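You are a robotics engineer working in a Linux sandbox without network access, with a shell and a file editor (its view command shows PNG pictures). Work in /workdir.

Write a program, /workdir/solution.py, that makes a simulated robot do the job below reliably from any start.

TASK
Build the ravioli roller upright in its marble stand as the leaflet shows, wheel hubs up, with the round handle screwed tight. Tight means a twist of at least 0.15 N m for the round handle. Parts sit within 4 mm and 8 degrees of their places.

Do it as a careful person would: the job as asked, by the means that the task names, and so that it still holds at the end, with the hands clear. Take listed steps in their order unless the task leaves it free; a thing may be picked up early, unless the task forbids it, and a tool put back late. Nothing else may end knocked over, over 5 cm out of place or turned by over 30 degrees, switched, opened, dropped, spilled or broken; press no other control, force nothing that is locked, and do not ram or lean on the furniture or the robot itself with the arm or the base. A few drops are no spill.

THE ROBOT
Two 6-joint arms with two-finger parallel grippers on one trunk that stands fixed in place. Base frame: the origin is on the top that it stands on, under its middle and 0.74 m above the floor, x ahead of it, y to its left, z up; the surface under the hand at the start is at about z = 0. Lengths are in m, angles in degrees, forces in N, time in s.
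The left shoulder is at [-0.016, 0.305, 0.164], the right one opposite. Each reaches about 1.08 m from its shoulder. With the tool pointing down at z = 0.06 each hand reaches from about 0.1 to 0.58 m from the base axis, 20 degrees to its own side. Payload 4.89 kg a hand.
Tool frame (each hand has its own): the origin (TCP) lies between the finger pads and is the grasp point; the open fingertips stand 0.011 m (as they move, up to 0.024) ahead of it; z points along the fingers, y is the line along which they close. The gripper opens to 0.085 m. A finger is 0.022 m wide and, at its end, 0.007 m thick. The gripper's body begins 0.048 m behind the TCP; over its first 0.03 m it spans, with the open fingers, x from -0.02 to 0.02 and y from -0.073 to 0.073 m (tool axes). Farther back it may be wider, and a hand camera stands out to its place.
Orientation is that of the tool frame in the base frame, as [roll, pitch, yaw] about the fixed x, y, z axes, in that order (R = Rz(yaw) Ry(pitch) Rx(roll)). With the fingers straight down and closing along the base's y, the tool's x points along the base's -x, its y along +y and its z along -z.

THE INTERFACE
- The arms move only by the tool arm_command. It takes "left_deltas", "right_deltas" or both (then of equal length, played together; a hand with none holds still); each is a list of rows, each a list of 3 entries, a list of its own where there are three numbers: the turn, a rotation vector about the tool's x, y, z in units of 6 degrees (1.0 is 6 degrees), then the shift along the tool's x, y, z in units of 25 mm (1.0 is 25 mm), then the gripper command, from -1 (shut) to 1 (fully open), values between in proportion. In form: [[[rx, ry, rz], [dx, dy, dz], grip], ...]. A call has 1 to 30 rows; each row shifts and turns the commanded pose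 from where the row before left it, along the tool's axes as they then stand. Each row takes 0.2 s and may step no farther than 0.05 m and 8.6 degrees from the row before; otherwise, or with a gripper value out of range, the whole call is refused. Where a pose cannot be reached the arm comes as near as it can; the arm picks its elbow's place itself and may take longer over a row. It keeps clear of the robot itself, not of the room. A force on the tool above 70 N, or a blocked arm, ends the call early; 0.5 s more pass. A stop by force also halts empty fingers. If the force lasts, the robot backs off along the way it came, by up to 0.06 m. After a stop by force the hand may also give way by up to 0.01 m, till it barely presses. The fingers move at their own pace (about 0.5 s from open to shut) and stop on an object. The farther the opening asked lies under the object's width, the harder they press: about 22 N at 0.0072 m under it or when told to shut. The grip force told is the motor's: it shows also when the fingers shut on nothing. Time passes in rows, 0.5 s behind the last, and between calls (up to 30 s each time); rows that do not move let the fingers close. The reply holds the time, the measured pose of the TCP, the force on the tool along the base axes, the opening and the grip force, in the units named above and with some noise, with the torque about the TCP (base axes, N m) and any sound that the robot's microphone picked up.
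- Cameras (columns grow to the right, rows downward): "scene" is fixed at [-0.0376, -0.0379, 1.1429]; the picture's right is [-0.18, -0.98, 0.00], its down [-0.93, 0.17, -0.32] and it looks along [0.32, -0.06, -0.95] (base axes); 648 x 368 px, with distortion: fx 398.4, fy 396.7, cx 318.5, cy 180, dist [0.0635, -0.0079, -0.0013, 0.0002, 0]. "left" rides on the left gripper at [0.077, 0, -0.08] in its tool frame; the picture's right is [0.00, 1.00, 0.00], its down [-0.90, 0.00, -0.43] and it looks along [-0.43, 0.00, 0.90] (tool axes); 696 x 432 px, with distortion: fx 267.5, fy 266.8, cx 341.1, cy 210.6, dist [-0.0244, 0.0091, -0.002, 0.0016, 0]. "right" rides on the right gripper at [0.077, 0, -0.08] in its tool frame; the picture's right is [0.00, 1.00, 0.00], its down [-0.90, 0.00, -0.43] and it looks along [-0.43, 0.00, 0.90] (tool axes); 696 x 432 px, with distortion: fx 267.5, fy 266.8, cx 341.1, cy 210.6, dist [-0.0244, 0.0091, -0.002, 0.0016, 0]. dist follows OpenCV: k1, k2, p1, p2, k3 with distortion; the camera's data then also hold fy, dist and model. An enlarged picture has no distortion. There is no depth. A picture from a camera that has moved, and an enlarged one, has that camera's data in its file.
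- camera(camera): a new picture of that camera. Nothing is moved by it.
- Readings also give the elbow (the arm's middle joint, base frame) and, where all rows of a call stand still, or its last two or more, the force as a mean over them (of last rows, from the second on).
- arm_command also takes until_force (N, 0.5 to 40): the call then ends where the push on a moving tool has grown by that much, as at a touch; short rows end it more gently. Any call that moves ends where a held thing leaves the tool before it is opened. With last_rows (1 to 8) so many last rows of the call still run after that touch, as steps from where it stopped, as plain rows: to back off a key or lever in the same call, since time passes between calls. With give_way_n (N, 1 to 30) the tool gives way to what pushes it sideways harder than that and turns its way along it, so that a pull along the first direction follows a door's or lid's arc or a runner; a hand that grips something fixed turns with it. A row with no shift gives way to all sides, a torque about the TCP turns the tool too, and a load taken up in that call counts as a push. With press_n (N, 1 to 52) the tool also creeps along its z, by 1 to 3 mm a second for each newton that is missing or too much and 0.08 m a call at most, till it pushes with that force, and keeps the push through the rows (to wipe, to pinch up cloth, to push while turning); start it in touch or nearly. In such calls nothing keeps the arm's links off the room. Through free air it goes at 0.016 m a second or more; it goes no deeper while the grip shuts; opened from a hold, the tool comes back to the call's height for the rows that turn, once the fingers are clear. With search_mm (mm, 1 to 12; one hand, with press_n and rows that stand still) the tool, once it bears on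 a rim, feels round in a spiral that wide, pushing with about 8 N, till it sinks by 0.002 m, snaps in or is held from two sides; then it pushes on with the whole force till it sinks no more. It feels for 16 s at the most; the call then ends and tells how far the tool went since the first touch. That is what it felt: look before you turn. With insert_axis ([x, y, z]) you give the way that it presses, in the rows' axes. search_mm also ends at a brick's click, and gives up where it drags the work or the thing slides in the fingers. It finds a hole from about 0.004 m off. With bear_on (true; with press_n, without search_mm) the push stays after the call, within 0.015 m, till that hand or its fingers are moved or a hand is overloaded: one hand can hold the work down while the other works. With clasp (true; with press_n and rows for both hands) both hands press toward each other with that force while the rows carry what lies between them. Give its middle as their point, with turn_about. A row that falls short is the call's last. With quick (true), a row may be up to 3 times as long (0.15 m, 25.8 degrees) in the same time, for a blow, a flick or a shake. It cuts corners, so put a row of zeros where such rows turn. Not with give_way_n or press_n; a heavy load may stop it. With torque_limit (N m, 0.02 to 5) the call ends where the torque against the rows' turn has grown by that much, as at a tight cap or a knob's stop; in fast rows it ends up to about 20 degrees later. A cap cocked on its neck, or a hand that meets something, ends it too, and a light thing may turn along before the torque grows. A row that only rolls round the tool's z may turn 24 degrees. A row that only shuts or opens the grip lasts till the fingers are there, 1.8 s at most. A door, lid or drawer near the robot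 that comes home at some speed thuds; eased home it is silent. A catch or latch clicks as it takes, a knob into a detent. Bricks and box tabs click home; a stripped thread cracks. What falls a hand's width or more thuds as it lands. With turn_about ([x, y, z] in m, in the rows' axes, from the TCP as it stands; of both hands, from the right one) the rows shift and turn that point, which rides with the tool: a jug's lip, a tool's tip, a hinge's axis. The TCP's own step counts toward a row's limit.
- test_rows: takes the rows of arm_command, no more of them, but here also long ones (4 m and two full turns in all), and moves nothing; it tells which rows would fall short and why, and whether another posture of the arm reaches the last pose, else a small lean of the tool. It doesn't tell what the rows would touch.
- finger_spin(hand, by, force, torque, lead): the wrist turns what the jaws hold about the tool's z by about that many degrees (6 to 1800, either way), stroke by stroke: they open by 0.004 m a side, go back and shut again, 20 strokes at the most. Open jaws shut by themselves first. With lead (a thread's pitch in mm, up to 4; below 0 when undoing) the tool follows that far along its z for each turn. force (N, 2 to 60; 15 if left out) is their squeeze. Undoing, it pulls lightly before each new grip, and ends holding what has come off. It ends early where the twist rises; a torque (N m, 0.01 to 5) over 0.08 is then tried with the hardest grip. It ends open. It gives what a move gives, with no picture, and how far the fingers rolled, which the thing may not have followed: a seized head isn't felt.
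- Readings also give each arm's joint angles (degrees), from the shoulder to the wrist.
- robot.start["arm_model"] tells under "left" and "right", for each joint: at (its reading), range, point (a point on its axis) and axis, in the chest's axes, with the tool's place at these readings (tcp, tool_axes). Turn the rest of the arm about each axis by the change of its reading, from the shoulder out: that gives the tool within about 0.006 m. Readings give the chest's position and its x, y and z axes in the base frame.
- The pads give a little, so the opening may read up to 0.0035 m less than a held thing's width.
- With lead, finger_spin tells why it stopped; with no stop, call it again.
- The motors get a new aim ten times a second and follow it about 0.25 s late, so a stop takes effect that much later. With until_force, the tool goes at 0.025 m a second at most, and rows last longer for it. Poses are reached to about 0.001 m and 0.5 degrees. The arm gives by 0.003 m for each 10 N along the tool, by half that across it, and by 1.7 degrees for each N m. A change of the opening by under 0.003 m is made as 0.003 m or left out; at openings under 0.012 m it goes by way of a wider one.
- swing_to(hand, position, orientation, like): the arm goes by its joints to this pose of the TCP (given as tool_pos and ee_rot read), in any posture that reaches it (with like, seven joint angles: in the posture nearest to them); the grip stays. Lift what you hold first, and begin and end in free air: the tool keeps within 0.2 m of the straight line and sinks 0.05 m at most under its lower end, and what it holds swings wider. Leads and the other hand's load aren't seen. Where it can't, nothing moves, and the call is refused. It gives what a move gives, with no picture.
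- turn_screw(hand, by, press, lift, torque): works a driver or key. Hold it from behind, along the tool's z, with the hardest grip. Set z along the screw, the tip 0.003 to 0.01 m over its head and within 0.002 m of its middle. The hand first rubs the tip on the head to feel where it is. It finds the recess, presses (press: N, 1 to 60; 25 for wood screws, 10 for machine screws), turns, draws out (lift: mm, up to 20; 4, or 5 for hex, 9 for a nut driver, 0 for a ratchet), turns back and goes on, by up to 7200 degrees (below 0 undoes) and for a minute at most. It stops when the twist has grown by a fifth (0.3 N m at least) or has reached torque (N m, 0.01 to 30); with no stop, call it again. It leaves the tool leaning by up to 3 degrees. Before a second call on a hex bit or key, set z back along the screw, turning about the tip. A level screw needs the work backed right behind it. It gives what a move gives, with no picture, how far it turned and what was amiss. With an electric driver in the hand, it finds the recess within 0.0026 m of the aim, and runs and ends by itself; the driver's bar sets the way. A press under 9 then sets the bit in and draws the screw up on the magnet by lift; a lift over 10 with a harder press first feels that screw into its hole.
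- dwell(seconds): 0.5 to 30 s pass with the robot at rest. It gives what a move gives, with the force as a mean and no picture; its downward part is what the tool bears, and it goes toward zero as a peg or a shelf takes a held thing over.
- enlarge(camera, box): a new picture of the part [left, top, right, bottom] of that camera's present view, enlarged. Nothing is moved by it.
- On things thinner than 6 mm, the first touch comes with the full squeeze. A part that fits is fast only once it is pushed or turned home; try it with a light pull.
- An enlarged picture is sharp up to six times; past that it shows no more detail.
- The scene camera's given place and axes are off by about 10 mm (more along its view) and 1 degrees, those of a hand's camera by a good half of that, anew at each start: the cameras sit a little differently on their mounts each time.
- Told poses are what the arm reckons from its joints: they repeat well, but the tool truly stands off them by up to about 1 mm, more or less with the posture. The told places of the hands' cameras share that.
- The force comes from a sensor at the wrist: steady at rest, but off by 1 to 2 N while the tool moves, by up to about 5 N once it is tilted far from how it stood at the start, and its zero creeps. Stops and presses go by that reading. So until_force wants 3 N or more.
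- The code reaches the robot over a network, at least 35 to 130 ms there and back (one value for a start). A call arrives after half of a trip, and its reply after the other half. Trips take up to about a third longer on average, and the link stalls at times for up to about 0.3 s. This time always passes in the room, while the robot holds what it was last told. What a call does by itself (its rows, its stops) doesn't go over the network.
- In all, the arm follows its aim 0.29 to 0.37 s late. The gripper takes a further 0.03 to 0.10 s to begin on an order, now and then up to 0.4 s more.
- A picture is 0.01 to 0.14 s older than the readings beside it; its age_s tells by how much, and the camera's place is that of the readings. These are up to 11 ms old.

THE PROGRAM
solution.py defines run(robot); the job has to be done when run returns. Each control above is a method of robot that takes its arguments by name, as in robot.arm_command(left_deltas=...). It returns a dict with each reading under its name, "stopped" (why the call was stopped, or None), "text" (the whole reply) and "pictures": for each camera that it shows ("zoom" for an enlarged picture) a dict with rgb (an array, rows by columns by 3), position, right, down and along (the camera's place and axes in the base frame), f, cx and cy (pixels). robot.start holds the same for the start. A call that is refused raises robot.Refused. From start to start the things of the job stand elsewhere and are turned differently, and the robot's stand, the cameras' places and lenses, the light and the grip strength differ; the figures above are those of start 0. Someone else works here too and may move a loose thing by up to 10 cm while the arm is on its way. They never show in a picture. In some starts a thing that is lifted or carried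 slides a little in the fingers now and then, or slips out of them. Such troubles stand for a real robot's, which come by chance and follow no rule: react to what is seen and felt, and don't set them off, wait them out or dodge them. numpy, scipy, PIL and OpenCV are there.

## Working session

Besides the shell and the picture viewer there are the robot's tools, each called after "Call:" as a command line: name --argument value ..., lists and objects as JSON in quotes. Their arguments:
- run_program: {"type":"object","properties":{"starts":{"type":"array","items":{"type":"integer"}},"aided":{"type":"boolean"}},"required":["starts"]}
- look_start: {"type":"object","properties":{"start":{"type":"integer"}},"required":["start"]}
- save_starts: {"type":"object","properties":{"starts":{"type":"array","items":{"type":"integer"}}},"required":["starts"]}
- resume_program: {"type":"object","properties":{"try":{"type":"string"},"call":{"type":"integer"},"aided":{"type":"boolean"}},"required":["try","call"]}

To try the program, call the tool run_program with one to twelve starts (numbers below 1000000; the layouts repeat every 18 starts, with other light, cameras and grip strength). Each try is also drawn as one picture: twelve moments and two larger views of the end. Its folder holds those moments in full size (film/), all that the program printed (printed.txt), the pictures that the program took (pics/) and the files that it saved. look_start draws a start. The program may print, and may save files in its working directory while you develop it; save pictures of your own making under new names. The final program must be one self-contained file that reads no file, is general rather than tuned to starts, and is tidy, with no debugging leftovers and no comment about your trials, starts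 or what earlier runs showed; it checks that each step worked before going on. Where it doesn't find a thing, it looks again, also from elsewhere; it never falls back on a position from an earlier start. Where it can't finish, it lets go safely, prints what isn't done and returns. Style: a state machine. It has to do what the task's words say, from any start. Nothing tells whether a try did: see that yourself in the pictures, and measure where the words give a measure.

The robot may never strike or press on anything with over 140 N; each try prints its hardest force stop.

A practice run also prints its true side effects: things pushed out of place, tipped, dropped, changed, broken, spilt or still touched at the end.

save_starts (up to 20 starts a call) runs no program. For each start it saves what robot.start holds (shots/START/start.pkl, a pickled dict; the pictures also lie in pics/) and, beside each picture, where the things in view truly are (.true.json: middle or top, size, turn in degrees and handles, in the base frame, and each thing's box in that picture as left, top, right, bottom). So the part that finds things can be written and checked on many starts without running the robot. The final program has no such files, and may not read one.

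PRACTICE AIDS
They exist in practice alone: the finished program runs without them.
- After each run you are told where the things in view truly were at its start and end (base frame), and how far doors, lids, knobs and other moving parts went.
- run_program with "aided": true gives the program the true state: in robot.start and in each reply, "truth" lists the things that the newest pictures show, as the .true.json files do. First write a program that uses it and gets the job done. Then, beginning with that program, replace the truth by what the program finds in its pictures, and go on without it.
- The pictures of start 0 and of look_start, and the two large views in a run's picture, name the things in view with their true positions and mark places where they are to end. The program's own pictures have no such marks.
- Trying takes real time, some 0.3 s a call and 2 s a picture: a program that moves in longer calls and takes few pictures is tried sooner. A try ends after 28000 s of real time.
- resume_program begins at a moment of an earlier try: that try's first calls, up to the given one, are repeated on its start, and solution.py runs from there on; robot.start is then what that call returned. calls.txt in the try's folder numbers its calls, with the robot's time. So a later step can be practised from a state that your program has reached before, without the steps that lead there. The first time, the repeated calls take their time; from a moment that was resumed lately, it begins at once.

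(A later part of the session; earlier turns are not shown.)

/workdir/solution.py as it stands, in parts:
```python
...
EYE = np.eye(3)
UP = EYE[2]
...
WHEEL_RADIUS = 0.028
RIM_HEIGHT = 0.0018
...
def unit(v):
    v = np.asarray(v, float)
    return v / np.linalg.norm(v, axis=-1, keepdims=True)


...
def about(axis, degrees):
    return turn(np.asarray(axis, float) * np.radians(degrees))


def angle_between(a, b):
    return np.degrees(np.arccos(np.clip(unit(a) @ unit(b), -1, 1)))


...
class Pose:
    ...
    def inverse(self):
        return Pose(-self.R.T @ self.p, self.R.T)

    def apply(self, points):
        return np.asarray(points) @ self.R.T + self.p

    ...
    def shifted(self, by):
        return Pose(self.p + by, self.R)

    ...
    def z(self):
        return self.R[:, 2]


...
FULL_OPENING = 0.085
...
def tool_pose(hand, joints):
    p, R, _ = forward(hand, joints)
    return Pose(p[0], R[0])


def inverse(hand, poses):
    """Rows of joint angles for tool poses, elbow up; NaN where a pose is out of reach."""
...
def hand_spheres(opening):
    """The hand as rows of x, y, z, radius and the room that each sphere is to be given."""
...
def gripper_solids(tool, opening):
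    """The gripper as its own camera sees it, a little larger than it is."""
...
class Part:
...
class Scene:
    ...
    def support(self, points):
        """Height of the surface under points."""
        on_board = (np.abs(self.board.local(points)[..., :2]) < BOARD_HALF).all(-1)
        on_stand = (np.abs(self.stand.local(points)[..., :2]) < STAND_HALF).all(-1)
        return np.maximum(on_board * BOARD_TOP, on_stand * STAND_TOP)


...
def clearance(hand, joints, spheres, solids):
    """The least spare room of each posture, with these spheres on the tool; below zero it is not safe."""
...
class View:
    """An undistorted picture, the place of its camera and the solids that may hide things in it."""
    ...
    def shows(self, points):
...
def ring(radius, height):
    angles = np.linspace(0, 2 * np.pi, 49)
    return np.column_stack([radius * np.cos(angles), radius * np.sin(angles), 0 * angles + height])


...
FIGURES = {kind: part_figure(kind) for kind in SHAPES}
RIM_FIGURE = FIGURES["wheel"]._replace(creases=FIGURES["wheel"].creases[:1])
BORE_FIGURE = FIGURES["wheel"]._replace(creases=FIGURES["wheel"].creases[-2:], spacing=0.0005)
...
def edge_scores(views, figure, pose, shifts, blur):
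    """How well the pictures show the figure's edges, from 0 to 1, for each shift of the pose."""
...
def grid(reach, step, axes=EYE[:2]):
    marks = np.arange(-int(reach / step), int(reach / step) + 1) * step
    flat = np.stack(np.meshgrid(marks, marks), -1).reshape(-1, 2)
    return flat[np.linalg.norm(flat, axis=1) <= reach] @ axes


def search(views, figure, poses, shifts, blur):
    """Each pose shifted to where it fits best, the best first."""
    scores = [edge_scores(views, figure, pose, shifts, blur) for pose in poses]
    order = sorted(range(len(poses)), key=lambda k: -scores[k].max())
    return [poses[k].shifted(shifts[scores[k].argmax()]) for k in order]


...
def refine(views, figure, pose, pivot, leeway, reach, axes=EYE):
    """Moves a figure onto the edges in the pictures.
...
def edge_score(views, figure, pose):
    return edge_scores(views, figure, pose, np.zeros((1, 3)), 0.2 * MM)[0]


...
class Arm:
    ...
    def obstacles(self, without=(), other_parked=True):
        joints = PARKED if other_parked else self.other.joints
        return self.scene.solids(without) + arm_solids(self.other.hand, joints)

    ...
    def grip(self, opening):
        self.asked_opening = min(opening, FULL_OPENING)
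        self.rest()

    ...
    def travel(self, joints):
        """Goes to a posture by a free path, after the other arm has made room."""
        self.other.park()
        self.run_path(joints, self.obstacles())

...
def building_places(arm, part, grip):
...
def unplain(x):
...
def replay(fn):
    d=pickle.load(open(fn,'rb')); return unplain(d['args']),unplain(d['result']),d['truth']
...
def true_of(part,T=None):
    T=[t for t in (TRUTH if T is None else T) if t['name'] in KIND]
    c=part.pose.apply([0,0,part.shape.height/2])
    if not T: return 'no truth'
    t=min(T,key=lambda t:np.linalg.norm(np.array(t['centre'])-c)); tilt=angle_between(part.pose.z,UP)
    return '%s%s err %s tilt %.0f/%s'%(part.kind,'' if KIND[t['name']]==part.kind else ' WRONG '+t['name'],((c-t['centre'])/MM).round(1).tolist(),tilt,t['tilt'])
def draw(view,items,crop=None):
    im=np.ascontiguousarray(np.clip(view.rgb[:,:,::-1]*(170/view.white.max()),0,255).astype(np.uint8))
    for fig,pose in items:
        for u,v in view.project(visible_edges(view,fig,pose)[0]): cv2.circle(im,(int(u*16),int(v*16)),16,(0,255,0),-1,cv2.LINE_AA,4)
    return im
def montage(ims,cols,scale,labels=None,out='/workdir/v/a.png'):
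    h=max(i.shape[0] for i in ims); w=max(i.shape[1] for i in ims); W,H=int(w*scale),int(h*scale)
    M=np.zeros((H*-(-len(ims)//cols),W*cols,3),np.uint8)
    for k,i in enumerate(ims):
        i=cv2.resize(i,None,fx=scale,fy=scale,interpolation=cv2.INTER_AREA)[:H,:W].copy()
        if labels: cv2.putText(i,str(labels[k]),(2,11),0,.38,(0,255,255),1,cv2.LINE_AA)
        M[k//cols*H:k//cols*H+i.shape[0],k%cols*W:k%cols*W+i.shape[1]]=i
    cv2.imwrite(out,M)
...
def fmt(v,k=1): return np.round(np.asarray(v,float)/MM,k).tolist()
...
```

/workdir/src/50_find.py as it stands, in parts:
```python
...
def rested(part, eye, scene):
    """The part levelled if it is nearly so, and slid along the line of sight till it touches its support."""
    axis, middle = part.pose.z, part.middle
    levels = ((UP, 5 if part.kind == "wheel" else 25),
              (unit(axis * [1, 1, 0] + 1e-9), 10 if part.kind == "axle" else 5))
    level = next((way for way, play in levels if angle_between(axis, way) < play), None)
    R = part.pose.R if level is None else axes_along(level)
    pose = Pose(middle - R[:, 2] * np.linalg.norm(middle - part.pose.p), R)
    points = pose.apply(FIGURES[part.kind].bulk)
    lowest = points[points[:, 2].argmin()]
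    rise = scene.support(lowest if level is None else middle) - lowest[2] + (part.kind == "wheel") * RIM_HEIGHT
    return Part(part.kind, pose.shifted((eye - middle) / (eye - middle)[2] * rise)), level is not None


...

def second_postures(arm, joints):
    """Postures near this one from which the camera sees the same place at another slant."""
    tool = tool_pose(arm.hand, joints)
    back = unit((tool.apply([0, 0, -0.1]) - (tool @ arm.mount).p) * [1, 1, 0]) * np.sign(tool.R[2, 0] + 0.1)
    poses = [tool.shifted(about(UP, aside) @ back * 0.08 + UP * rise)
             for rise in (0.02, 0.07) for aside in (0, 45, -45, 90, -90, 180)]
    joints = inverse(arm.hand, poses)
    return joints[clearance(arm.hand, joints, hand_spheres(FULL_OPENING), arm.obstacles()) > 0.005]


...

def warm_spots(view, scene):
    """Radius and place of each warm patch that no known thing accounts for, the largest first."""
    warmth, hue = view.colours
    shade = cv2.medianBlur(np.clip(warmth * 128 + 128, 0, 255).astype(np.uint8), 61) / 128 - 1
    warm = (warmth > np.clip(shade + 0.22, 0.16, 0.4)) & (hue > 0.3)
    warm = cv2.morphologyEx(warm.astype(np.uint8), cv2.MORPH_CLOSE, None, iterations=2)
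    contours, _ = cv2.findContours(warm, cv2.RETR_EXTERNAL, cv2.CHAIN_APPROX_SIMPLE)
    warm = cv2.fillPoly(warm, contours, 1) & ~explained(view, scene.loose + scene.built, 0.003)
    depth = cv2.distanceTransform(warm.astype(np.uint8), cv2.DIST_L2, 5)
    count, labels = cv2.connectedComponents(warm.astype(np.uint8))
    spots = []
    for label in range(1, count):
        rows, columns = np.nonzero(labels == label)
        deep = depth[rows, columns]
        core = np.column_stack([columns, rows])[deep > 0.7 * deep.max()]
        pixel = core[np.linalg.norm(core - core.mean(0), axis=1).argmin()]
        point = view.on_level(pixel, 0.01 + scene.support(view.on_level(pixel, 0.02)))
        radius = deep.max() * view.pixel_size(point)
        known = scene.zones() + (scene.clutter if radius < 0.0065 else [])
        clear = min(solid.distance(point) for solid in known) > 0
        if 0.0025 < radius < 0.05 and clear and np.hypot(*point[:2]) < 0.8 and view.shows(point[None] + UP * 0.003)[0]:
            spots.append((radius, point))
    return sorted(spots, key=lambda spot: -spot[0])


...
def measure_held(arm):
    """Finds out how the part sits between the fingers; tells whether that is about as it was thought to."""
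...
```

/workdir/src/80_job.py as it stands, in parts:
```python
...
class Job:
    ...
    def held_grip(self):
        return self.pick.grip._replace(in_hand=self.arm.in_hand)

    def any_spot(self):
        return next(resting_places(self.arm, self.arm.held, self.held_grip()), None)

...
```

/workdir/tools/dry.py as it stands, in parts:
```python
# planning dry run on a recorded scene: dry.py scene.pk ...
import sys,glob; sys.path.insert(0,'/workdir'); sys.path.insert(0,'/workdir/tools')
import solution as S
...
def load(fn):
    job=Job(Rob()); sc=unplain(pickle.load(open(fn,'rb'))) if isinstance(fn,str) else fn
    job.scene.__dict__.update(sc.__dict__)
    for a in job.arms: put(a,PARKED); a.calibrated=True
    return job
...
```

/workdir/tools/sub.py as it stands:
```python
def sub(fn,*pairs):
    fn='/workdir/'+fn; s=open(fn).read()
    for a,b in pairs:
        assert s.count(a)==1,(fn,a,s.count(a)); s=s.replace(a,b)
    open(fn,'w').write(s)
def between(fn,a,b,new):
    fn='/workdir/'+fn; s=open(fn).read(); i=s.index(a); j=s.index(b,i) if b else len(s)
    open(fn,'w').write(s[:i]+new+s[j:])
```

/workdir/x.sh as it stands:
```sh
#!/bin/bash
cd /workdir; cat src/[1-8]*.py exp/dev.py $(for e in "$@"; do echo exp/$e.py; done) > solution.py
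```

```bash
cd /workdir; cat src/80_job.py
```

```text
# ---------------------------------------------------------------- the job

class State(Enum):
    RAISE_HANDS = auto()
    FIND_STAND = auto()
    CALIBRATE = auto()
    SURVEY = auto()
    CHOOSE = auto()
    APPROACH = auto()
    GRASP = auto()
    SET_DOWN = auto()
    PLANT_AXLE = auto()
    THREAD = auto()
    TIGHTEN = auto()
    CHECK_SEAT = auto()
    UNSCREW = auto()
    RECOVER = auto()
    FINISH = auto()
    END = auto()


# Where the cameras look down from: hand, x, y, height, azimuth.
STATIONS = [("left", 0.42, 0.12, 0.5, 180), ("right", 0.42, -0.16, 0.5, 180), ("right", 0.22, 0.1, 0.5, 180),
            ("left", 0.22, -0.1, 0.5, 180), ("left", 0.3, 0.25, 0.42, 120), ("right", 0.3, -0.25, 0.42, 240),
            ("right", 0.46, -0.45, 0.5, 180), ("left", 0.46, 0.45, 0.5, 180), ("left", 0.1, 0.15, 0.4, 215),
            ("right", 0.1, -0.15, 0.4, 145)]
SIDESTEPS = [np.zeros(3)] * 2 + [about(UP, azimuth) @ [0.0015, 0, 0] for azimuth in range(0, 720, 144)]
SIGHT_PAST_BODY = np.array([0, 0, -0.032])          # points in the tool frame on free lines of sight
SIGHT_PAST_HANDLE = np.array([0.058, 0, 0.02])
SEAT_PLAY = 0.0025          # as felt
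SEEN_PLAY = 0.004           # as seen from the side
MOST_SETBACKS = 14          # for one part
MOST_STATES = 90            # for one part
TIGHTENING_TORQUE = 0.25


class Job:
    """Each state is the method of its name. It returns the next state, or raises Setback."""

    def __init__(self, robot):
        self.scene = Scene()
        readings = dict(robot.start)
        self.arms = [Arm(robot, hand, self.scene, readings) for hand in HANDS]
        self.arms[0].other, self.arms[1].other = self.arms[::-1]
        self.errors = (Setback, robot.Refused)
        self.arm = self.arms[0]     # the one at work
        self.pick = None            # how the present part is taken
        self.spot = None            # where it is to be set down, if not on the roller
        self.place = None           # where the hand is putting it, as long as the hand is not clear of there
        self.unseen = Counter()     # the parts that the last survey did not find
        self.tight = False
        self.setbacks = self.states = self.misses = 0

    def run(self):
        state = State.RAISE_HANDS
        while state is not State.END:
            self.states += 1
            if self.setbacks > MOST_SETBACKS or self.states > MOST_STATES:
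                state = State.FINISH
            try:
                state = getattr(self, state.name.lower())()
            except self.errors as setback:
                self.note_setback(setback)
                if state in (State.APPROACH, State.GRASP):
                    self.arm.failed_grasps.append(self.pick.tool)
                state = State.RECOVER

    def note_setback(self, reason):
        print(f"Setback: {reason}")
        self.setbacks += 1

    @property
    def due(self):
        """The kind of part that comes next."""
        return LEAFLET[len(self.scene.built)]

    def missing(self):
        return Counter(LEAFLET[len(self.scene.built):]) - Counter(part.kind for part in self.scene.loose)

    def next_state(self):
        if len(self.scene.built) == len(LEAFLET):
            return State.FINISH
        if self.scene.unchecked:
            return State.CHECK_SEAT
        if self.scene.stand is None:
            return State.FIND_STAND
        if not all(arm.calibrated for arm in self.arms):
            return State.CALIBRATE
        if self.arm.held is None:
            return State.SURVEY if self.missing() - self.unseen else State.CHOOSE
        if self.spot:
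            return State.SET_DOWN
        return State.PLANT_AXLE if self.due == "axle" else State.THREAD

    # ------------------------------------------------------------ looking round

    def stations(self):
        """Brings a camera to one station after the other, beginning elsewhere after each setback."""
        start = self.setbacks % 4
        for hand, x, y, height, azimuth in STATIONS[start:] + STATIONS[:start]:
            arm = self.arms[HANDS.index(hand)]
            joints = inverse(hand, [looking_down((x, y), height, azimuth)])[0]
            if not arm.held and clearance(hand, joints, hand_spheres(FULL_OPENING), arm.obstacles())[0] > 0.005:
                arm.travel(joints)
                arm.grip(FULL_OPENING)
                view = arm.look(without=[self.scene.stand, *self.scene.built])
                arm.white = view.white = white_of(view.rgb)
                yield arm, view

    def raise_hands(self):
        for arm in self.arms:
            raised = Pose([*arm.pose.p[:2], max(arm.pose.p[2], 0.40)], arm.pose.R)
            arm.straight(raised, 0.04)
            arm.straight(raised.shifted(-EYE[0] * max(raised.p[0] - 0.48, 0)), 0.04)
        return State.FIND_STAND

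    def find_stand(self):
        scene = self.scene
        for arm, view in self.stations():
            board = locate_board(view)
            stand = board and locate_stand(view, board)
            if stand:
                scene.set_board(board)
                scene.set_stand(stand)
                if arm.calibrated and not scene.built:
                    scene.set_stand(refit(self.stand_views(arm), STAND_FIGURE, stand, 0.01) or stand)
                return self.next_state()
        raise Setback("the stand is not to be seen")

    def stand_views(self, arm):
        views = []
        for joints in calibration_postures(arm):
            arm.travel(joints)
            arm.rest()
            views.append(arm.look(self.scene.stand.p + UP * STAND_TOP, 0.085, [self.scene.stand]))
        return views

    def calibrate(self):
        scene = self.scene
        arm = next(arm for arm in self.arms if not arm.calibrated)
        views = self.stand_views(arm)
        mount = fit_mount(views, scene.stand, arm.mount)
        for view in views:
            view.camera = view.tool @ (mount or arm.mount)
        stand = mount and refit(views, STAND_FIGURE, scene.stand, 0.02)
        if not stand:
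            self.note_setback(f"the {arm.hand} camera's views of the stand do not agree")
            return State.FIND_STAND
        arm.mount, arm.calibrated = mount, True
        scene.set_stand(stand)
        return self.next_state()

    def survey(self):
        scene = self.scene
        for count, (arm, view) in enumerate(self.stations(), 1):
            if not scene.surveyed:
                scene.set_board(refit([view], BOARD_FIGURE, scene.board, 0.025) or scene.board)
            if edge_score([view], STAND_FIGURE, scene.stand) < 0.3:
                scene.set_stand(locate_stand(view, scene.board) or scene.stand)
            scan(arm)
            if not self.missing() and (scene.surveyed or count >= 2):
                break
        scene.surveyed, self.unseen = True, self.missing()
        if any(part.kind == self.due for part in scene.loose):
            return State.CHOOSE
        self.note_setback(f"no {SHAPES[self.due].name} lies in sight")
        return State.CHECK_SEAT

    # ------------------------------------------------------------ taking a part

    def choose(self):
        """Plans to build a part in, else to stage it, else to clear a neighbour out of its way."""
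        parts = [part for part in self.scene.loose if part.kind == self.due]
        if not parts:
            return State.SURVEY
        picks = [pick for pick in (building_pick(self.arms, part) for part in parts) if pick]
        if picks:
            self.pick, self.spot = min(picks, key=lambda pick: pick.cost), None
            return State.APPROACH
        gaps = {other: min(np.linalg.norm(other.middle - part.middle) for part in parts) for other in self.scene.loose}
        for part in sorted((other for other in gaps if gaps[other] < 0.12), key=gaps.get):
            plan = staging_plan(self.arms, part)
            if plan:
                self.pick, self.spot = plan
                return State.APPROACH
        for part in parts:
            self.scene.loose.remove(part)
            forget_clutter(self.scene, part, 0.06)
        raise Setback(f"the {parts[0].shape.name} can't be taken where it is")

    def approach(self):
        """Goes near the part and looks at it and at its neighbours once more."""
        scene, pick = self.scene, self.pick
        arm = self.arm = pick.arm
        arm.grip(pick.grip.width + FINGER_PLAY)
        middle, views = pick.part.middle, []
        for joints in [*second_postures(arm, pick.joints)[:pick.part.kind == "wheel"], pick.joints]:
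            arm.travel(joints)
            arm.rest()
            views.insert(0, arm.look(middle, 0.05, [pick.part]))
        scene.loose.remove(pick.part)
        part = identify(views[0], middle, scene, scene.loose + scene.built)
        if part and part.kind == "wheel":
            part = fit_wheel(views, part)
        if part:
            note(scene, part)
        scan(arm, middle)
        if part not in scene.loose or part.kind != pick.part.kind:
            raise Setback(f"the {pick.part.shape.name} is not where it was")
        picks = [new for new in find_picks([arm], part, [pick.grip]) if new.way_in @ pick.way_in > 0.97
                 and np.less(new.tool.gap(pick.tool), (0.012, 12)).all()]
        if not picks:
            return State.CHOOSE
        self.pick = picks[0]
        return State.GRASP

    def grasp(self):
        arm, pick = self.arm, self.pick
        above = pick.tool.shifted(pick.way_in * APPROACH)
        arm.straight(above)
        arm.settle(pick.tool.shifted(pick.way_in * 0.03))
        arm.feel(pick.tool)
        if arm.pose.gap(pick.tool)[0] < 0.002:
            arm.settle(pick.tool)
            arm.grip(0)
        if not arm.has_hold(pick.grip.width):
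            arm.grip(pick.grip.width + FINGER_PLAY)
            arm.straight(above)
            raise Setback(f"the fingers did not close on the {pick.part.shape.name}")
        arm.held, arm.in_hand = pick.part, pick.grip.in_hand
        self.scene.loose.remove(pick.part)
        arm.straight(above, 0.012)
        self.check_hold()
        return self.next_state()

    def check_hold(self):
        if not self.arm.has_hold(self.pick.grip.width):
            raise Setback(f"the {self.pick.part.shape.name} slipped out of the fingers")

    # ------------------------------------------------------------ putting it somewhere

    def held_grip(self):
        return self.pick.grip._replace(in_hand=self.arm.in_hand)

    def any_spot(self):
        return next(resting_places(self.arm, self.arm.held, self.held_grip()), None)

    def let_go(self):
        arm = self.arm
        arm.grip(self.pick.grip.width + FINGER_PLAY)
        arm.held = None
        arm.straight(arm.pose.shifted(self.place.way_out), 0.015)
        self.place = None

    def count_built(self):
        self.scene.built.append(Part(self.due, self.scene.seat()))
        self.scene.unchecked = []
        self.setbacks = self.states = self.misses = 0
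        for arm in self.arms:
            arm.failed_grasps.clear()

    def set_down(self):
        arm, part = self.arm, self.arm.held
        arm.travel(self.spot.joints)
        with suppress(Setback):
            if not measure_held(arm):
                self.spot = self.any_spot() or self.spot
                return State.SET_DOWN
        self.place = self.spot
        tool = self.spot.target @ arm.in_hand.inverse()
        arm.settle(tool.shifted(UP * 0.02))
        arm.feel(tool.shifted(-UP * 0.004), 4, 0.003)
        self.check_hold()
        if arm.pose.p[2] > tool.p[2] + 0.005:
            self.scene.clutter.append(Solid(Pose(self.spot.target.p), (0.02, 0.015)))
            self.spot = self.any_spot() or self.spot
            raise Setback(f"something lies where the {part.shape.name} was to be set down")
        self.scene.loose.append(at_rest(part, self.spot.target))
        self.let_go()
        return State.CHOOSE

    def hover(self, sight):
        """Brings the held part to where the camera sees its place past the sight; None if it has moved in the hand."""
        arm, part = self.arm, self.arm.held
        places = building_places(arm, part, self.held_grip())
        if not places:
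            self.spot = self.any_spot()
            raise Setback(f"the {part.shape.name} can't be put in its place as it is held")
        place = places[self.misses // 2 * 3 % len(places)]
        above = tool_pose(arm.hand, place.joints)
        eye, ray = (above @ arm.mount).p, above.R @ (sight - arm.mount.p)
        goal = place.target.p * [1, 1, 0] + UP * (STAND_TOP if part.kind == "axle" else TIP_HEIGHT)
        aside = inverse(arm.hand, [above.shifted(goal - eye - ray * (goal - eye)[2] / ray[2])])[0]
        arm.travel(aside if clearance(arm.hand, aside, arm.spheres(), arm.obstacles())[0] > 0.002 else place.joints)
        return place if measure_held(arm) else None

    def feel_in(self, mouth, depth):
        """Lowers the held part's foot through a mouth till it is so deep in it; a little aside after misses."""
        arm = self.arm
        tool = mouth.shifted(SIDESTEPS[self.misses % len(SIDESTEPS)]) @ arm.in_hand.inverse()
        arm.straight(tool.shifted(UP * HOVER))
        arm.settle(tool.shifted(UP * 0.005))
        arm.feel(tool.shifted(-UP * 0.009), 5, 0.003)
        self.check_hold()
        if arm.pose.p[2] > tool.p[2] - depth:
            self.misses += 1
            raise Setback(f"the {arm.held.shape.name} did not go in")
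        return tool

    def slide_down(self, tool):
        """Carries a part that has gone in down till it bears on its seat, easing it past what it catches on."""
        arm, seat = self.arm, self.scene.seat().p[2]
        for attempt in range(8):
            seated = tool.shifted(UP * (seat - (tool @ arm.in_hand).p[2]))
            touched = arm.feel(seated.shifted(-UP * 0.005), 6, 0.007)
            self.check_hold()
            left = arm.pose.p[2] - seated.p[2]
            if touched and abs(left) < SEAT_PLAY:
                return
            if not touched or left < 0.012 or attempt >= 3:
                measure_held(arm)
                left = (arm.pose @ arm.in_hand).p[2] - seat
                seated = tool.shifted(UP * (arm.pose.p[2] - left - tool.p[2]))
                if abs(left) < SEAT_PLAY:
                    return
            if left < 0:
                break
            arm.command([seated.shifted(about(UP, 60 * k) @ [MM * (k < 7), 0, left - 0.0004 * k]) for k in range(1, 8)])
        self.misses += 1
        raise Setback(f"the {arm.held.shape.name} does not come to its seat")

    def plant_axle(self):
        arm, scene = self.arm, self.scene
        place = self.hover(SIGHT_PAST_BODY)
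        if place is None:
            return State.PLANT_AXLE
        view = arm.look(scene.stand.p + UP * STAND_TOP, 0.1, [scene.stand])
        if edge_scores([view], STAND_FIGURE, scene.stand, grid(0.002, 0.0005), 0.0005).max() < 0.22:
            self.misses += 1
            self.note_setback("the stand is not where it was")
            return State.FIND_STAND
        self.place = place
        self.slide_down(self.feel_in(place.target.shifted(UP * (STAND_TOP - SOCKET_FLOOR)), 0.0015))
        self.let_go()
        return State.CHECK_SEAT

    def thread(self):
        arm, scene = self.arm, self.scene
        is_handle = self.due == "handle"
        place = self.hover(SIGHT_PAST_HANDLE if is_handle else SIGHT_PAST_BODY)
        if place is None:
            return State.THREAD
        guess = scene.stand.p + UP * TIP_HEIGHT
        tip = locate_tip(arm.look(guess, 0.016, scene.built), guess)
        if tip is None:
            self.misses += 1
            self.note_setback("the tip of the rod is not where it was")
            return State.FIND_STAND
        self.place = place
        tool = self.feel_in(Pose(tip, place.target.R), 0.002 if is_handle else 0.004)
        if is_handle:
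            return State.TIGHTEN
        self.slide_down(tool)
        self.count_built()
        self.let_go()
        return self.next_state()

    def tighten(self):
        arm = self.arm
        for _ in range(3):
            reply = arm.call("finger_spin", hand=arm.hand, by=1440, force=25, torque=TIGHTENING_TORQUE,
                             lead=THREAD_PITCH_MM)
            self.tight = "torque" in (reply["stopped"] or "")
            if self.tight:
                break
        self.let_go()
        return State.CHECK_SEAT

    def check_seat(self):
        """Looks from the side whether the part that is due sits in its place."""
        scene, arm = self.scene, self.arm
        part, found = Part(self.due, scene.seat()), None
        scene.unchecked = [part]
        for joints in side_postures(arm, part)[self.setbacks % 3:][:3]:
            arm.travel(joints)
            arm.grip(FULL_OPENING)
            pose = locate_on_rod(arm.look(part.middle, 0.06, [part, *scene.built[:1]]), part)
            if pose and abs(pose.p[2] - part.pose.p[2]) < SEEN_PLAY and (self.tight or part.kind != "handle"):
                self.count_built()
                return self.next_state()
            found = pose or found
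        if found and part.kind == "handle":
            self.note_setback("the round handle is on the rod, but not tight in its place")
            part.pose = found
            return State.UNSCREW
        scene.unchecked = []
        return self.next_state()

    def unscrew(self):
        """Takes the handle off the rod, so that it can be set on anew."""
        part = self.scene.unchecked[0]
        picks = find_picks(self.arms, part, building_grips(part))
        if not picks:
            raise Setback("the round handle can't be taken off the rod")
        self.pick, self.spot, self.tight = picks[0], None, False
        arm = self.arm = self.pick.arm
        arm.grip(self.pick.grip.width + FINGER_PLAY)
        arm.travel(self.pick.joints)
        self.place = Place(part.pose, UP * APPROACH, self.pick.joints, 0)
        arm.settle(self.pick.tool.shifted(UP * 0.035))
        arm.feel(self.pick.tool)
        for _ in range(4):
            reply = arm.call("finger_spin", hand=arm.hand, by=-1440, force=40, lead=-THREAD_PITCH_MM)
            if "come off" in (reply["stopped"] or ""):
                arm.held, arm.in_hand, arm.asked_opening = part, self.pick.grip.in_hand, 0
                self.scene.unchecked = []
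                return State.RECOVER
            if reply["stopped"]:
                break
        raise Setback("the round handle did not come off the rod in the fingers")

    def recover(self):
        """Gets the hand clear of where it was putting a part, and finds out whether it still has the part."""
        arm = self.arm
        arm.rest()
        if arm.held and arm.has_hold(self.pick.grip.width):
            if self.place:
                height = tool_pose(arm.hand, self.place.joints).p[2]
                arm.straight(arm.pose.shifted(UP * max(height - arm.pose.p[2], 0)), 0.008)
                self.place = None
        elif self.place:
            on_roller = self.place is not self.spot
            self.let_go()
            if on_roller:
                return State.CHECK_SEAT
        else:
            arm.held = None
        return self.next_state()

    def finish(self):
        """Puts down what is held, takes the hands out of the way and tells what is not done."""
        arm = self.arm
        with suppress(*self.errors):
            self.recover()
        for _ in range(3):
            with suppress(*self.errors):
                self.spot = arm.held and self.any_spot()
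                if self.spot:
                    self.set_down()
        for arm in self.arms:
            with suppress(*self.errors):
                arm.park()
        left = [SHAPES[kind].name for kind in LEAFLET[len(self.scene.built):]]
        print(f"Not done: still to be fitted are {', '.join(left)}." if left else "The roller is built and tight.")
        return State.END


def run(robot):
    Job(robot).run()
```

```bash
cd /workdir; cat exp/dev.py exp/e10.py; cat tools/sub.py tools/brief.py tools/sides.py
```

```text
# ======== development helpers
import pickle, time, os, copyreg, sys
KIND={s.name:k for k,s in SHAPES.items()}
def _view_state(self):
    d={k:v for k,v in self.__dict__.items() if k not in ('smoothed','colours','rgb')}; d['png']=cv2.imencode('.png',self.rgb)[1]; return d
def _view_set(self,d):
    self.__dict__.update(d); self.rgb=cv2.imdecode(d['png'],1); self.smoothed={}
View.__getstate__=_view_state; View.__setstate__=_view_set
def plain(x):
    if isinstance(x,(Pose,Part,Solid,Scene)): return ('@',type(x).__name__,plain(x.__dict__))
    if isinstance(x,View): return ('@','View',plain(_view_state(x)))
    if isinstance(x,Shape): return ('@','Shape',x.name)
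    if isinstance(x,dict): return {k:plain(v) for k,v in x.items()}
    if isinstance(x,(list,tuple)): return [plain(v) for v in x]
    return x
def unplain(x):
    if isinstance(x,tuple):
        if x[1]=='Shape': return SHAPES[KIND[x[2]]]
        o=object.__new__(globals()[x[1]]); d=unplain(x[2])
        if x[1]=='View': _view_set(o,d)
        else: o.__dict__.update(d)
        return o
    if isinstance(x,dict): return {k:unplain(v) for k,v in x.items()}
    if isinstance(x,list): return [unplain(v) for v in x]
    return x
TRUTH=[]; NLOG=[0]
def recorded(name):
    f=globals()[name]
    def g(*a):
        before=plain(a); t=time.process_time(); r=f(*a); NLOG[0]+=1; os.makedirs('rec',exist_ok=True)
        pickle.dump(dict(args=before,result=plain(r),truth=list(TRUTH),cpu=time.process_time()-t),open(f'rec/{NLOG[0]:03d}_{name}.pkl','wb')); return r
    globals()[name]=g
def replay(fn):
    d=pickle.load(open(fn,'rb')); return unplain(d['args']),unplain(d['result']),d['truth']
def tap(robot):
    f=robot.enlarge
    def g(**k):
        r=f(**k); TRUTH[:]=r.get('truth') or []; return r
    robot.enlarge=g
def true_of(part,T=None):
    T=[t for t in (TRUTH if T is None else T) if t['name'] in KIND]
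    c=part.pose.apply([0,0,part.shape.height/2])
    if not T: return 'no truth'
    t=min(T,key=lambda t:np.linalg.norm(np.array(t['centre'])-c)); tilt=angle_between(part.pose.z,UP)
    return '%s%s err %s tilt %.0f/%s'%(part.kind,'' if KIND[t['name']]==part.kind else ' WRONG '+t['name'],((c-t['centre'])/MM).round(1).tolist(),tilt,t['tilt'])
def draw(view,items,crop=None):
    im=np.ascontiguousarray(np.clip(view.rgb[:,:,::-1]*(170/view.white.max()),0,255).astype(np.uint8))
    for fig,pose in items:
        for u,v in view.project(visible_edges(view,fig,pose)[0]): cv2.circle(im,(int(u*16),int(v*16)),16,(0,255,0),-1,cv2.LINE_AA,4)
    return im
def montage(ims,cols,scale,labels=None,out='/workdir/v/a.png'):
    h=max(i.shape[0] for i in ims); w=max(i.shape[1] for i in ims); W,H=int(w*scale),int(h*scale)
    M=np.zeros((H*-(-len(ims)//cols),W*cols,3),np.uint8)
    for k,i in enumerate(ims):
        i=cv2.resize(i,None,fx=scale,fy=scale,interpolation=cv2.INTER_AREA)[:H,:W].copy()
        if labels: cv2.putText(i,str(labels[k]),(2,11),0,.38,(0,255,255),1,cv2.LINE_AA)
        M[k//cols*H:k//cols*H+i.shape[0],k%cols*W:k%cols*W+i.shape[1]]=i
    cv2.imwrite(out,M)
def make(robot):
    for h in HANDS:
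        if h not in robot.start['pictures']: robot.start['pictures'][h]=robot.camera(camera=h)['pictures'][h]
    sc=Scene(); rd=dict(robot.start); A={h:Arm(robot,h,sc,rd) for h in HANDS}
    A['left'].other,A['right'].other=A['right'],A['left']
    return sc,A
def begin(A):
    for a in A.values():
        p=a.pose; a.straight(Pose([p.p[0],p.p[1],.40],p.R),.04); a.straight(Pose([min(p.p[0],.48),p.p[1],.40],p.R),.04)

# ======== logged run
LOGF=[None]
def log(*a):
    if LOGF[0] is None: LOGF[0]=open('log.txt','w')
    print(*a,file=LOGF[0],flush=True)
_print=print
def fmt(v,k=1): return np.round(np.asarray(v,float)/MM,k).tolist()
HOOK=[lambda robot: Job(robot)]
def revive(robot,folder,built=None):
    import glob
    for h in HANDS:
        if h not in robot.start['pictures']: robot.start['pictures'][h]=robot.camera(camera=h)['pictures'][h]
    job=Job(robot); folder='/workdir/runs/'+folder
    for f in sorted(glob.glob(folder+'/rec/*scene.pk')):
        sc=unplain(pickle.load(open(f,'rb')))
        if built is None or len(sc.built)<=built: job.scene.__dict__.update(sc.__dict__)
    for f in sorted(glob.glob(folder+'/rec/*identify.pkl')):
        v=replay(f)[0][0]; m=v.tool.inverse()@v.camera
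        arm=min(job.arms,key=lambda a:abs(a.lens['f']*a.lens['rgb'].shape[1]*0+0)+min(np.linalg.norm(s.pose.p-arm_base(a.hand)) +k for k,s in enumerate(v.screens) if k==10))
        arm.mount,arm.white,arm.calibrated=m,v.white,True
    return job
def run(robot):
    for n in ('identify','fit_wheel','fit_held','locate_tip','locate_on_rod','locate_board','locate_stand'): recorded(n)
    tap(robot); os.makedirs('rec',exist_ok=True)
    job=HOOK[0](robot); rd=job.arm.readings
    def wrap(name):
        f=getattr(job,name)
        def g():
            t=time.process_time()
            log('== %s t=%.0f rec=%d built=%d'%(name,rd['time_s'],NLOG[0],len(job.scene.built)))
            try: r=f()
            except Exception as e:
                log('   !!',type(e).__name__,e); raise
            finally:
                if time.process_time()-t>8: log('   cpu %.0f'%(time.process_time()-t))
            if name=='survey':
                for p in job.scene.loose: log('   ',fmt(p.middle,0),true_of(p) if TRUTH else p.kind)
                log('    clutter',[fmt(c.pose.p,0) for c in job.scene.clutter])
            if name in('choose','approach') and r in (State.APPROACH,State.GRASP):
                p=job.pick; log('   ',p.arm.hand,true_of(p.part) if TRUTH and name=='approach' else p.part.kind,fmt(p.part.middle,0),'lean',p.grip.lean,'cost %.1f'%p.cost,'spot',job.spot and fmt(job.spot.target.p,0))
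            if name=='choose': pickle.dump(plain(job.scene),open('rec/%03d_scene.pk'%NLOG[0],'wb'))
            return r
        setattr(job,name,g)
    for s in State:
        if s is not State.END: wrap(s.name.lower())
    feel=Arm.feel
    def feel2(self,goal,*a):
        r=feel(self,goal,*a); log('    feel z %.1f left %s F %s open %.1f %s'%(self.pose.p[2]/MM,fmt(self.pose.p-goal.p),self.reading('wrist_force').round(0).tolist(),self.opening/MM,(r or '')[:30])); return r
    Arm.feel=feel2
    mh=globals()['measure_held']
    def mh2(arm):
        old=arm.in_hand; r=mh(arm); d=arm.in_hand.apply([0,0,arm.held.shape.height/2])-old.apply([0,0,arm.held.shape.height/2])
        log('    held moved',fmt(d),'turn',np.degrees(turn_of(arm.in_hand.R@old.R.T)).round(1).tolist(),true_of(Part(arm.held.kind,arm.pose@arm.in_hand)) if TRUTH else '')
        return r
    globals()['measure_held']=mh2
    call=Arm.call; CL=open('calls.log','w')
    def call2(self,control,**k):
        r=call(self,control,**k)
        T=[t for t in r.get('truth') or [] if t['name']=='marble stand']
        print('%.1f'%r['time_s'],self.hand,control,len(k.get(self.hand+'_deltas',())),'p',fmt(self.pose.p),'F',self.reading('wrist_force').round(1).tolist(),'T',self.reading('wrist_torque').round(2).tolist(),'open %.1f'%(self.opening/MM),'grip',self.reading('finger_force'),r['stopped'] or '',[x for x in r['text'].split('\n') if 'sound' in x or 'heard' in x or 'thud' in x] or '',file=CL,flush=True)
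        if control=='finger_spin': log('    spin',r.get('fingers rolled'),r['stopped'],'z %.1f'%(self.pose.p[2]/MM))
        return r
    Arm.call=call2
    for n in ('locate_tip','locate_on_rod'):
        def w(f,n=n):
            def g(v,x):
                r=f(v,x)
                log('   ',n,None if r is None else fmt(r-x) if n=='locate_tip' else fmt(r.p-x.pose.p)); return r
            return g
        globals()[n]=w(globals()[n])
    job.run()
    log('end t=%.0f'%rd['time_s'])
def sub(fn,*pairs):
    fn='/workdir/'+fn; s=open(fn).read()
    for a,b in pairs:
        assert s.count(a)==1,(fn,a,s.count(a)); s=s.replace(a,b)
    open(fn,'w').write(s)
def between(fn,a,b,new):
    fn='/workdir/'+fn; s=open(fn).read(); i=s.index(a); j=s.index(b,i) if b else len(s)
    open(fn,'w').write(s[:i]+new+s[j:])
# short account of logged runs: brief.py runs/0NN_*
import sys,re,os
for d in sys.argv[1:]:
    L=open(d+'/log.txt').read().split('\n'); ev=[]; st=''
    for l in L:
        if l.startswith('=='): st=l[3:]
        elif '!!' in l and 'test drop' not in l or 'None' in l and 'locate' in l: ev.append('   [%s] %s'%(st,l.strip().replace('arm did not get where it was sent','').replace('!! ','')[:90]))
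    C=open(d+'/calls.log').read().split('\n')
    snd=[c.split()[0]+':'+c[c.index("['"):][2:-2].replace('heard: ','') for c in C if "['" in c]
    F=[(max(abs(float(x)) for x in re.search(r'F \[(.*?)\]',c).group(1).split(',')),c.split()[0]) for c in C if ' F [' in c]
    print(os.path.basename(d),L[-2][:20],'set_downs',sum(l.startswith('== set_down') for l in L),'maxF',max(F),'sounds',snd)
    for e in ev[:30]: print(e)
import sys,glob; sys.path.insert(0,'/workdir')
import solution as S
from solution import *
L=[]; f0=S.edge_scores
def es(v,fig,*a):
    r=f0(v,fig,*a)
    if fig is BORE_FIGURE: L.append(r.max())
    return r
S.edge_scores=es
o=[]
for f in sys.argv[1:]:
    a,r,T=replay(f); L.clear(); r=fit_wheel(*a); o.append('%.2f/%.2f(%d)'%(*L,angle_between(a[0][0].camera.p-r.middle,a[0][-1].camera.p-r.middle)))
print(' '.join(o))
```

```bash
cd /workdir; ./x.sh e10; cat > tools/fw.py <<'EOF'
import sys,glob; sys.path.insert(0,'/workdir')
from solution import *
ims=[];labs=[]
for f in sys.argv[1:]:
    a,r,T=replay(f); views,part=a
    leeway, eye = (5, 5, 8, 8, 8, 0.01), views[0].camera.p
    way = unit(eye - part.middle)
    poses = [part.pose, Pose(part.pose.p)]
    pose = search(views, RIM_FIGURE, poses, np.outer(np.arange(-0.008, 0.02, 0.001), way), 0.0006)[0]
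    pose = refine(views, RIM_FIGURE, pose, pose.p, leeway, 0.003)
    sides = [refine(views, FIGURES["wheel"], side, side.p, (0.5, 0.5, 1, 2, 2, 0.01), 0.001) for side in (pose, pose @ Pose([0, 0, 2 * RIM_HEIGHT], about(EYE[0], 180)))]
    print(f,len(views),'part',fmt(part.pose.p),part.pose.z.round(2),'rim',fmt(pose.p),pose.z.round(2),'rimscore %.2f'%edge_score(views,RIM_FIGURE,pose))
    for s in sides: print('   ',fmt(s.p),s.z.round(2),'full %.2f bore %.2f'%(edge_score(views,FIGURES['wheel'],s),edge_scores(views, BORE_FIGURE, s, grid(0.0006, 0.0003), 0.0004).max()),true_of(Part('wheel',s),T))
    for v in views:
        for s in sides: ims.append(draw(v,[(FIGURES['wheel'],s)]))
montage(ims[:8],4,.6)
EOF
python3 tools/fw.py runs/025_start1/rec/060_fit_wheel.pkl
```

```text
runs/025_start1/rec/060_fit_wheel.pkl 2 part [319.2, 183.4, 16.5] [-0.06  0.12  0.99] rim [318.7, 184.7, 23.2] [-0.  0.  1.] rimscore 0.85
    [318.7, 184.6, 23.3] [0. 0. 1.] full 0.61 bore 0.82 wheel err [-0.3, 0.6, 10.8] tilt 0/180
    [318.7, 184.7, 26.8] [ 0.   -0.01 -1.  ] full 0.70 bore 0.83 wheel err [-0.3, 0.7, 1.3] tilt 180/180
```

View /workdir/v/a.png

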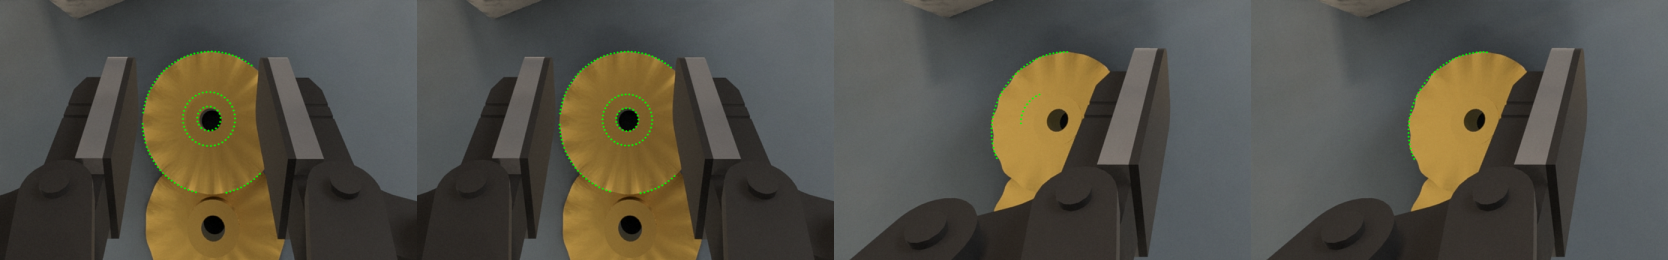

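```bash
cd /workdir; cat > /tmp/ed.py <<'EOF'
import sys; sys.path.insert(0,'/workdir/tools')
from sub import *
between('src/50_find.py','def second_postures','def warm_spots','''def second_posture(arm, joints, part):
    """A posture near this one from which the camera sees the part at another slant, or None."""
    tool = tool_pose(arm.hand, joints)
    back = unit((tool.apply([0, 0, -0.1]) - (tool @ arm.mount).p) * [1, 1, 0]) * np.sign(tool.R[2, 0] + 0.1)
    poses = [tool.shifted(about(UP, aside) @ back * 0.08 + UP * rise)
             for rise in (0.02, 0.07) for aside in (0, 45, -45, 90, -90, 180, 135, -135)]
    postures = inverse(arm.hand, poses)
    free = np.nonzero(clearance(arm.hand, postures, hand_spheres(FULL_OPENING), arm.obstacles()) > 0.005)[0]

    def hidden_share(k):
        view = View(arm.lens, poses[k], arm.mount, arm.white, gripper_solids(poses[k], arm.opening))
        return 1 - view.shows(part.middle + ring(0.008, 0)).mean()

    return postures[min(free, key=hidden_share)] if len(free) else None


def fit_wheel(views, part, scene):
    """A wheel as two views show it: its rim tells where it lies, its bore or its height which side is up."""
    figure, way = FIGURES["wheel"], unit(views[0].camera.p - part.middle)
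    shifts = np.outer(np.arange(-0.008, 0.02, 0.001), way)
    pose = search(views, RIM_FIGURE, [part.pose, Pose(part.pose.p)], shifts, 0.0006)[0]
    pose = refine(views, RIM_FIGURE, pose, pose.p, (5, 5, 8, 8, 8, 0.01), 0.003)
    hub_up, hub_down = (refine(views, figure, side, side.p, (0.5, 0.5, 1, 2, 2, 0.01), 0.001)
                        for side in (pose, pose @ Pose([0, 0, 2 * RIM_HEIGHT], about(EYE[0], 180))))
    up_score, down_score = (edge_scores(views, BORE_FIGURE, side, grid(0.0006, 0.0003), 0.0004).max()
                            for side in (hub_up, hub_down))
    rim = pose.apply(ring(WHEEL_RADIUS, RIM_HEIGHT))
    raised = (rim[:, 2] - scene.support(rim)).min() > 0.008
    if down_score - up_score > (-0.05 if raised else 0.1):
        return Part("wheel", hub_down)
    alike = np.linalg.norm(hub_up.p - part.pose.p) < 0.003 and angle_between(hub_up.z, part.pose.z) < 6
    better = edge_score(views, figure, hub_up) > edge_score(views, figure, part.pose) + 0.05
    return Part("wheel", hub_up) if better and not alike else part


''')
sub('src/50_find.py',('''    levels = ((UP, 5 if part.kind == "wheel" else 25),
              (unit(axis * [1, 1, 0] + 1e-9), 10 if part.kind == "axle" else 5))
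''','''    levels = ((UP, 5 if part.kind == "wheel" else 25),
              (unit(axis * [1, 1, 0] + 1e-9), 10 if part.kind == "axle" else 5))
'''))
sub('src/80_job.py',
('''        middle, views = pick.part.middle, []
        for joints in [*second_postures(arm, pick.joints)[:pick.part.kind == "wheel"], pick.joints]:
            arm.travel(joints)
''','''        middle, views = pick.part.middle, []
        second = second_posture(arm, pick.joints, pick.part) if pick.part.kind == "wheel" else None
        for joints in [pick.joints] if second is None else [second, pick.joints]:
            arm.travel(joints)
'''),
('part = fit_wheel(views, part)','part = fit_wheel(views, part, scene)'),
('self.errors = (Setback, robot.Refused)','self.errors = (Setback, robot.Refused, ValueError, LookupError, cv2.error)'),
('''        if arm.pose.p[2] > tool.p[2] + 0.005:
''','''        if arm.pose.p[2] > tool.p[2] + 0.005 and self.setbacks < MOST_SETBACKS:
'''),
('''        """Brings the held part to where the camera sees its place past the sight; None if it has moved in the hand."""
        arm, part = self.arm, self.arm.held
        places = building_places(arm, part, self.held_grip())
        if not places:
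            self.spot = self.any_spot()
''','''        """Brings the held part to where the camera sees its place past the sight, and measures it there.

        Returns the way to put it in its place, or None if it sits otherwise in the hand than was planned for.
        """
        arm, part = self.arm, self.arm.held
        places = building_places(arm, part, self.held_grip())
        if not places or self.misses >= self.misses_at_grasp + MOST_MISSES:
            self.spot, self.misses_at_grasp = self.any_spot(), self.misses
'''),
('''        return place if measure_held(arm) else None
''','''        try:
            return place if measure_held(arm) else None
        except Setback:
            self.misses += 1
            raise
'''),
('''        self.setbacks = self.states = self.misses = 0

    def run''','''        self.setbacks = self.states = self.misses = self.misses_at_grasp = 0

    def run'''),
('''        arm.held, arm.in_hand = pick.part, pick.grip.in_hand
''','''        arm.held, arm.in_hand, self.misses_at_grasp = pick.part, pick.grip.in_hand, self.misses
'''),
('''MOST_SETBACKS = 14 ''','''MOST_MISSES = 5             # with one grip
MOST_SETBACKS = 14 '''),
)
EOF
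python3 /tmp/ed.py; ./x.sh e10; cat > tools/sides.py <<'EOF'
import sys,glob; sys.path.insert(0,'/workdir')
from solution import *
n=0
for f in sys.argv[1:]:
    a,r0,T=replay(f)
    if len(a)==2:
        d=f.rsplit('/',1)[0]; sc=unplain(pickle.load(open(sorted(glob.glob(d+'/*scene.pk'))[0],'rb'))); a.append(sc)
    r=fit_wheel(*a); n+=1
    if r is not a[1]: print(f,'|',true_of(a[1],T),'->',true_of(r,T))
print(n)
EOF
python3 tools/sides.py runs/02[3-9]*/rec/*fit_wheel.pkl
```

```text
runs/025_start1/rec/060_fit_wheel.pkl | wheel err [-0.3, 0.2, 3.9] tilt 8/180 -> wheel err [-0.3, 0.7, 1.3] tilt 180/180
runs/025_start1/rec/073_fit_wheel.pkl | wheel err [0.4, 0.7, 8.9] tilt 7/180 -> wheel err [-0.3, 0.4, 0.5] tilt 178/180
runs/025_start1/rec/075_fit_wheel.pkl | wheel err [0.2, 0.7, 7.9] tilt 6/180 -> wheel err [-0.2, 0.4, 0.7] tilt 179/180
runs/026_start3/rec/005_fit_wheel.pkl | wheel err [0.1, 0.7, 5.7] tilt 8/180 -> wheel err [0.1, 0.6, 0.2] tilt 178/180
runs/026_start3/rec/007_fit_wheel.pkl | wheel err [0.8, 0.6, 7.1] tilt 7/180 -> wheel err [0.5, 0.5, 0.3] tilt 178/180
122
```

```bash
cd /workdir; ls runs | tail -50 | tr '\n' ' '; ls runs/024_start0; cat exp/drop.py; cat exp/e11.py | head -40; python3 tools/brief.py runs/023_* runs/024_* | cut -c1-220
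```

```text
004_start12 005_start9 006_start11 006_start8 007_start13 008_start13 009_start13 010_start13 011_start13 012_start13 012_start4 013_start13 013_start4 014_start29 015_start29 016_start4 017_start0 017_start1 017_start2 017_start3 018_start11 018_start18 018_start5 018_start6 018_start7 019_start11 020_start11 021_start5 022_start5 023_start10 023_start12 023_start14 023_start15 023_start8 023_start9 024_start0 024_start1 024_start13 024_start16 024_start17 024_start2 024_start3 025_start1 025_start3 025_start8 025_start9 026_start3 027_start3 028_start3 029_start3 calls.log
calls.txt
film
film.png
log.txt
pics
printed.txt
rec
solution.py
def hook(robot):
    job=Job(robot); rng=np.random.default_rng(int(abs(sum(robot.start['pictures']['left']['rgb'][0,:50,0].astype(int)))))
    rows0=Arm.rows; run0=Arm.run_path; plan={}
    def run_path(self,goal,solids):
        plan['on']=self.held is not None and job.setbacks<2 and joint_distance(goal,self.joints)>15 and rng.random()<(.6 if self.held.kind=='wheel' else .4)
        try: run0(self,goal,solids)
        finally: plan['on']=False
    def rows(self,poses):
        r=rows0(self,poses)
        if plan.get('on') and self.held and len(r)>3:
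            k=rng.integers(0,len(r)); plan['on']=False
            for x in r[k:]: x[2]=1.0
            self.asked_opening=FULL_OPENING; plan['dropped']=True
            log('    !! DROP',self.held.kind,fmt(poses[min(k,len(poses)-1)].p,0))
        return r
    follow0=Arm.follow
    def follow(self,poses):
        follow0(self,poses)
        if plan.pop('dropped',0): raise Setback('test drop')
    Arm.rows,Arm.run_path,Arm.follow=rows,run_path,follow
    import builtins; globals()['print']=lambda *a,**k: None if not k and str(a[0]).startswith('Setback') else builtins.print(*a,**k)
    return job
HOOK[0]=hook
def hook(robot):
    job=revive(robot,'025_start3',0); sc=job.scene; sc.unchecked=[]
    todo=[74]
    def choose():
        if not todo: return State.FINISH
        w=[p for p in sc.loose if p.kind=='wheel' and p.pose.z[2]>.99][0]
        job.pick=find_picks(job.arms,w,building_grips(w))[0]; job.spot=Place(Pose(),0,0,0)
        return State.APPROACH
    def set_down():
        arm=job.arm; tilt=todo.pop(); part=arm.held; g=job.held_grip()
        pl=[p for spot in free_spots(sc,part) for s in (-1,1) for p in find_places(arm,part,g,[t.spun(k) for t in tilted_targets(g._replace(lean=s),spot,tilt) for k in (0,180)],.045)][0]
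        arm.travel(pl.joints); measure_held(arm); tool=pl.target@arm.in_hand.inverse()
        arm.settle(tool.shifted(UP*.02)); arm.feel(tool.shifted(-UP*.004),4,.003)
        arm.grip(.085); arm.held=None; arm.rest(); arm.straight(arm.pose.shifted(pl.way_out)); job.spot=None
        arm.look(); print([t for t in TRUTH if np.linalg.norm(np.array(t['centre'])-pl.target.p)<.06])
        return State.FINISH
    job.choose=choose; job.set_down=set_down
    job.raise_hands=lambda: State.CHOOSE
    return job
HOOK[0]=hook
023_start10 end t=776 set_downs 1 maxF (4.0, '466.9') sounds []
023_start12 end t=913 set_downs 1 maxF (4.8, '618.6') sounds ['300.1:thud', '661.7:thud']
   [thread t=298 rec=29 built=3] Setback the left  (stopped in row 5 (left hand): the held thing left the tool; the command
   [grasp t=508 rec=47 built=7] Setback the left  (stopped in row 5 (left hand): the held thing left the tool; the command
   [thread t=654 rec=58 built=9] Setback the left  (stopped in row 10 (left hand): the held thing left the tool; the comman
023_start14 end t=924 set_downs 3 maxF (7.8, '172.8') sounds ['413.5:thud']
   [thread t=411 rec=36 built=5] Setback the left  (stopped in row 5 (left hand): the held thing left the tool; the command
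023_start15 end t=798 set_downs 2 maxF (3.9, '181.3') sounds []
   [thread t=540 rec=51 built=9] Setback the left  (stopped in row 1 (left hand): the held thing left the tool; the command
023_start8 end t=760 set_downs 1 maxF (4.0, '304.4') sounds []
023_start9 end t=708 set_downs 0 maxF (2.9, '187.5') sounds []
024_start0 end t=904 set_downs 3 maxF (5.5, '477.1') sounds ['733.0:thud']
   [grasp t=683 rec=62 built=10] Setback the left  (stopped in row 5 (left hand): the held thing left the tool; the command
   [thread t=731 rec=66 built=10] Setback the left  (stopped in row 9 (left hand): the held thing left the tool; the command
024_start1 end t=739 set_downs 0 maxF (6.0, '152.2') sounds []
024_start13 end t=765 set_downs 0 maxF (4.9, '173.5') sounds []
024_start16 end t=912 set_downs 1 maxF (4.3, '153.7') sounds []
   [grasp t=378 rec=38 built=5] Setback the left  (stopped in row 6 (left hand): the held thing left the tool; the command
   [thread t=609 rec=56 built=9] Setback the right  (stopped in row 2 (right hand): the held thing left the tool; the comma
   [thread t=643 rec=60 built=9] Setback the fluted wheel did not go in
   [grasp t=686 rec=67 built=10] Setback the fingers did not close on the round handle
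   [approach t=703 rec=67 built=10] Setback the round handle is not where it was
024_start17 end t=867 set_downs 1 maxF (6.0, '404.8') sounds ['331.3:thud']
   [grasp t=180 rec=24 built=1] Setback the left  (stopped in row 6 (left hand): the held thing left the tool; the command
   [thread t=329 rec=36 built=3] Setback the left  (stopped in row 5 (left hand): the held thing left the tool; the command
   [approach t=390 rec=43 built=4] Setback the short spacer is not where it was
   [approach t=649 rec=66 built=10] Setback the round handle is not where it was
   [approach t=665 rec=69 built=10] Setback the round handle is not where it was
024_start2 end t=775 set_downs 1 maxF (7.3, '151.3') sounds []
024_start3 end t=732 set_downs 1 maxF (3.3, '246.5') sounds []
```

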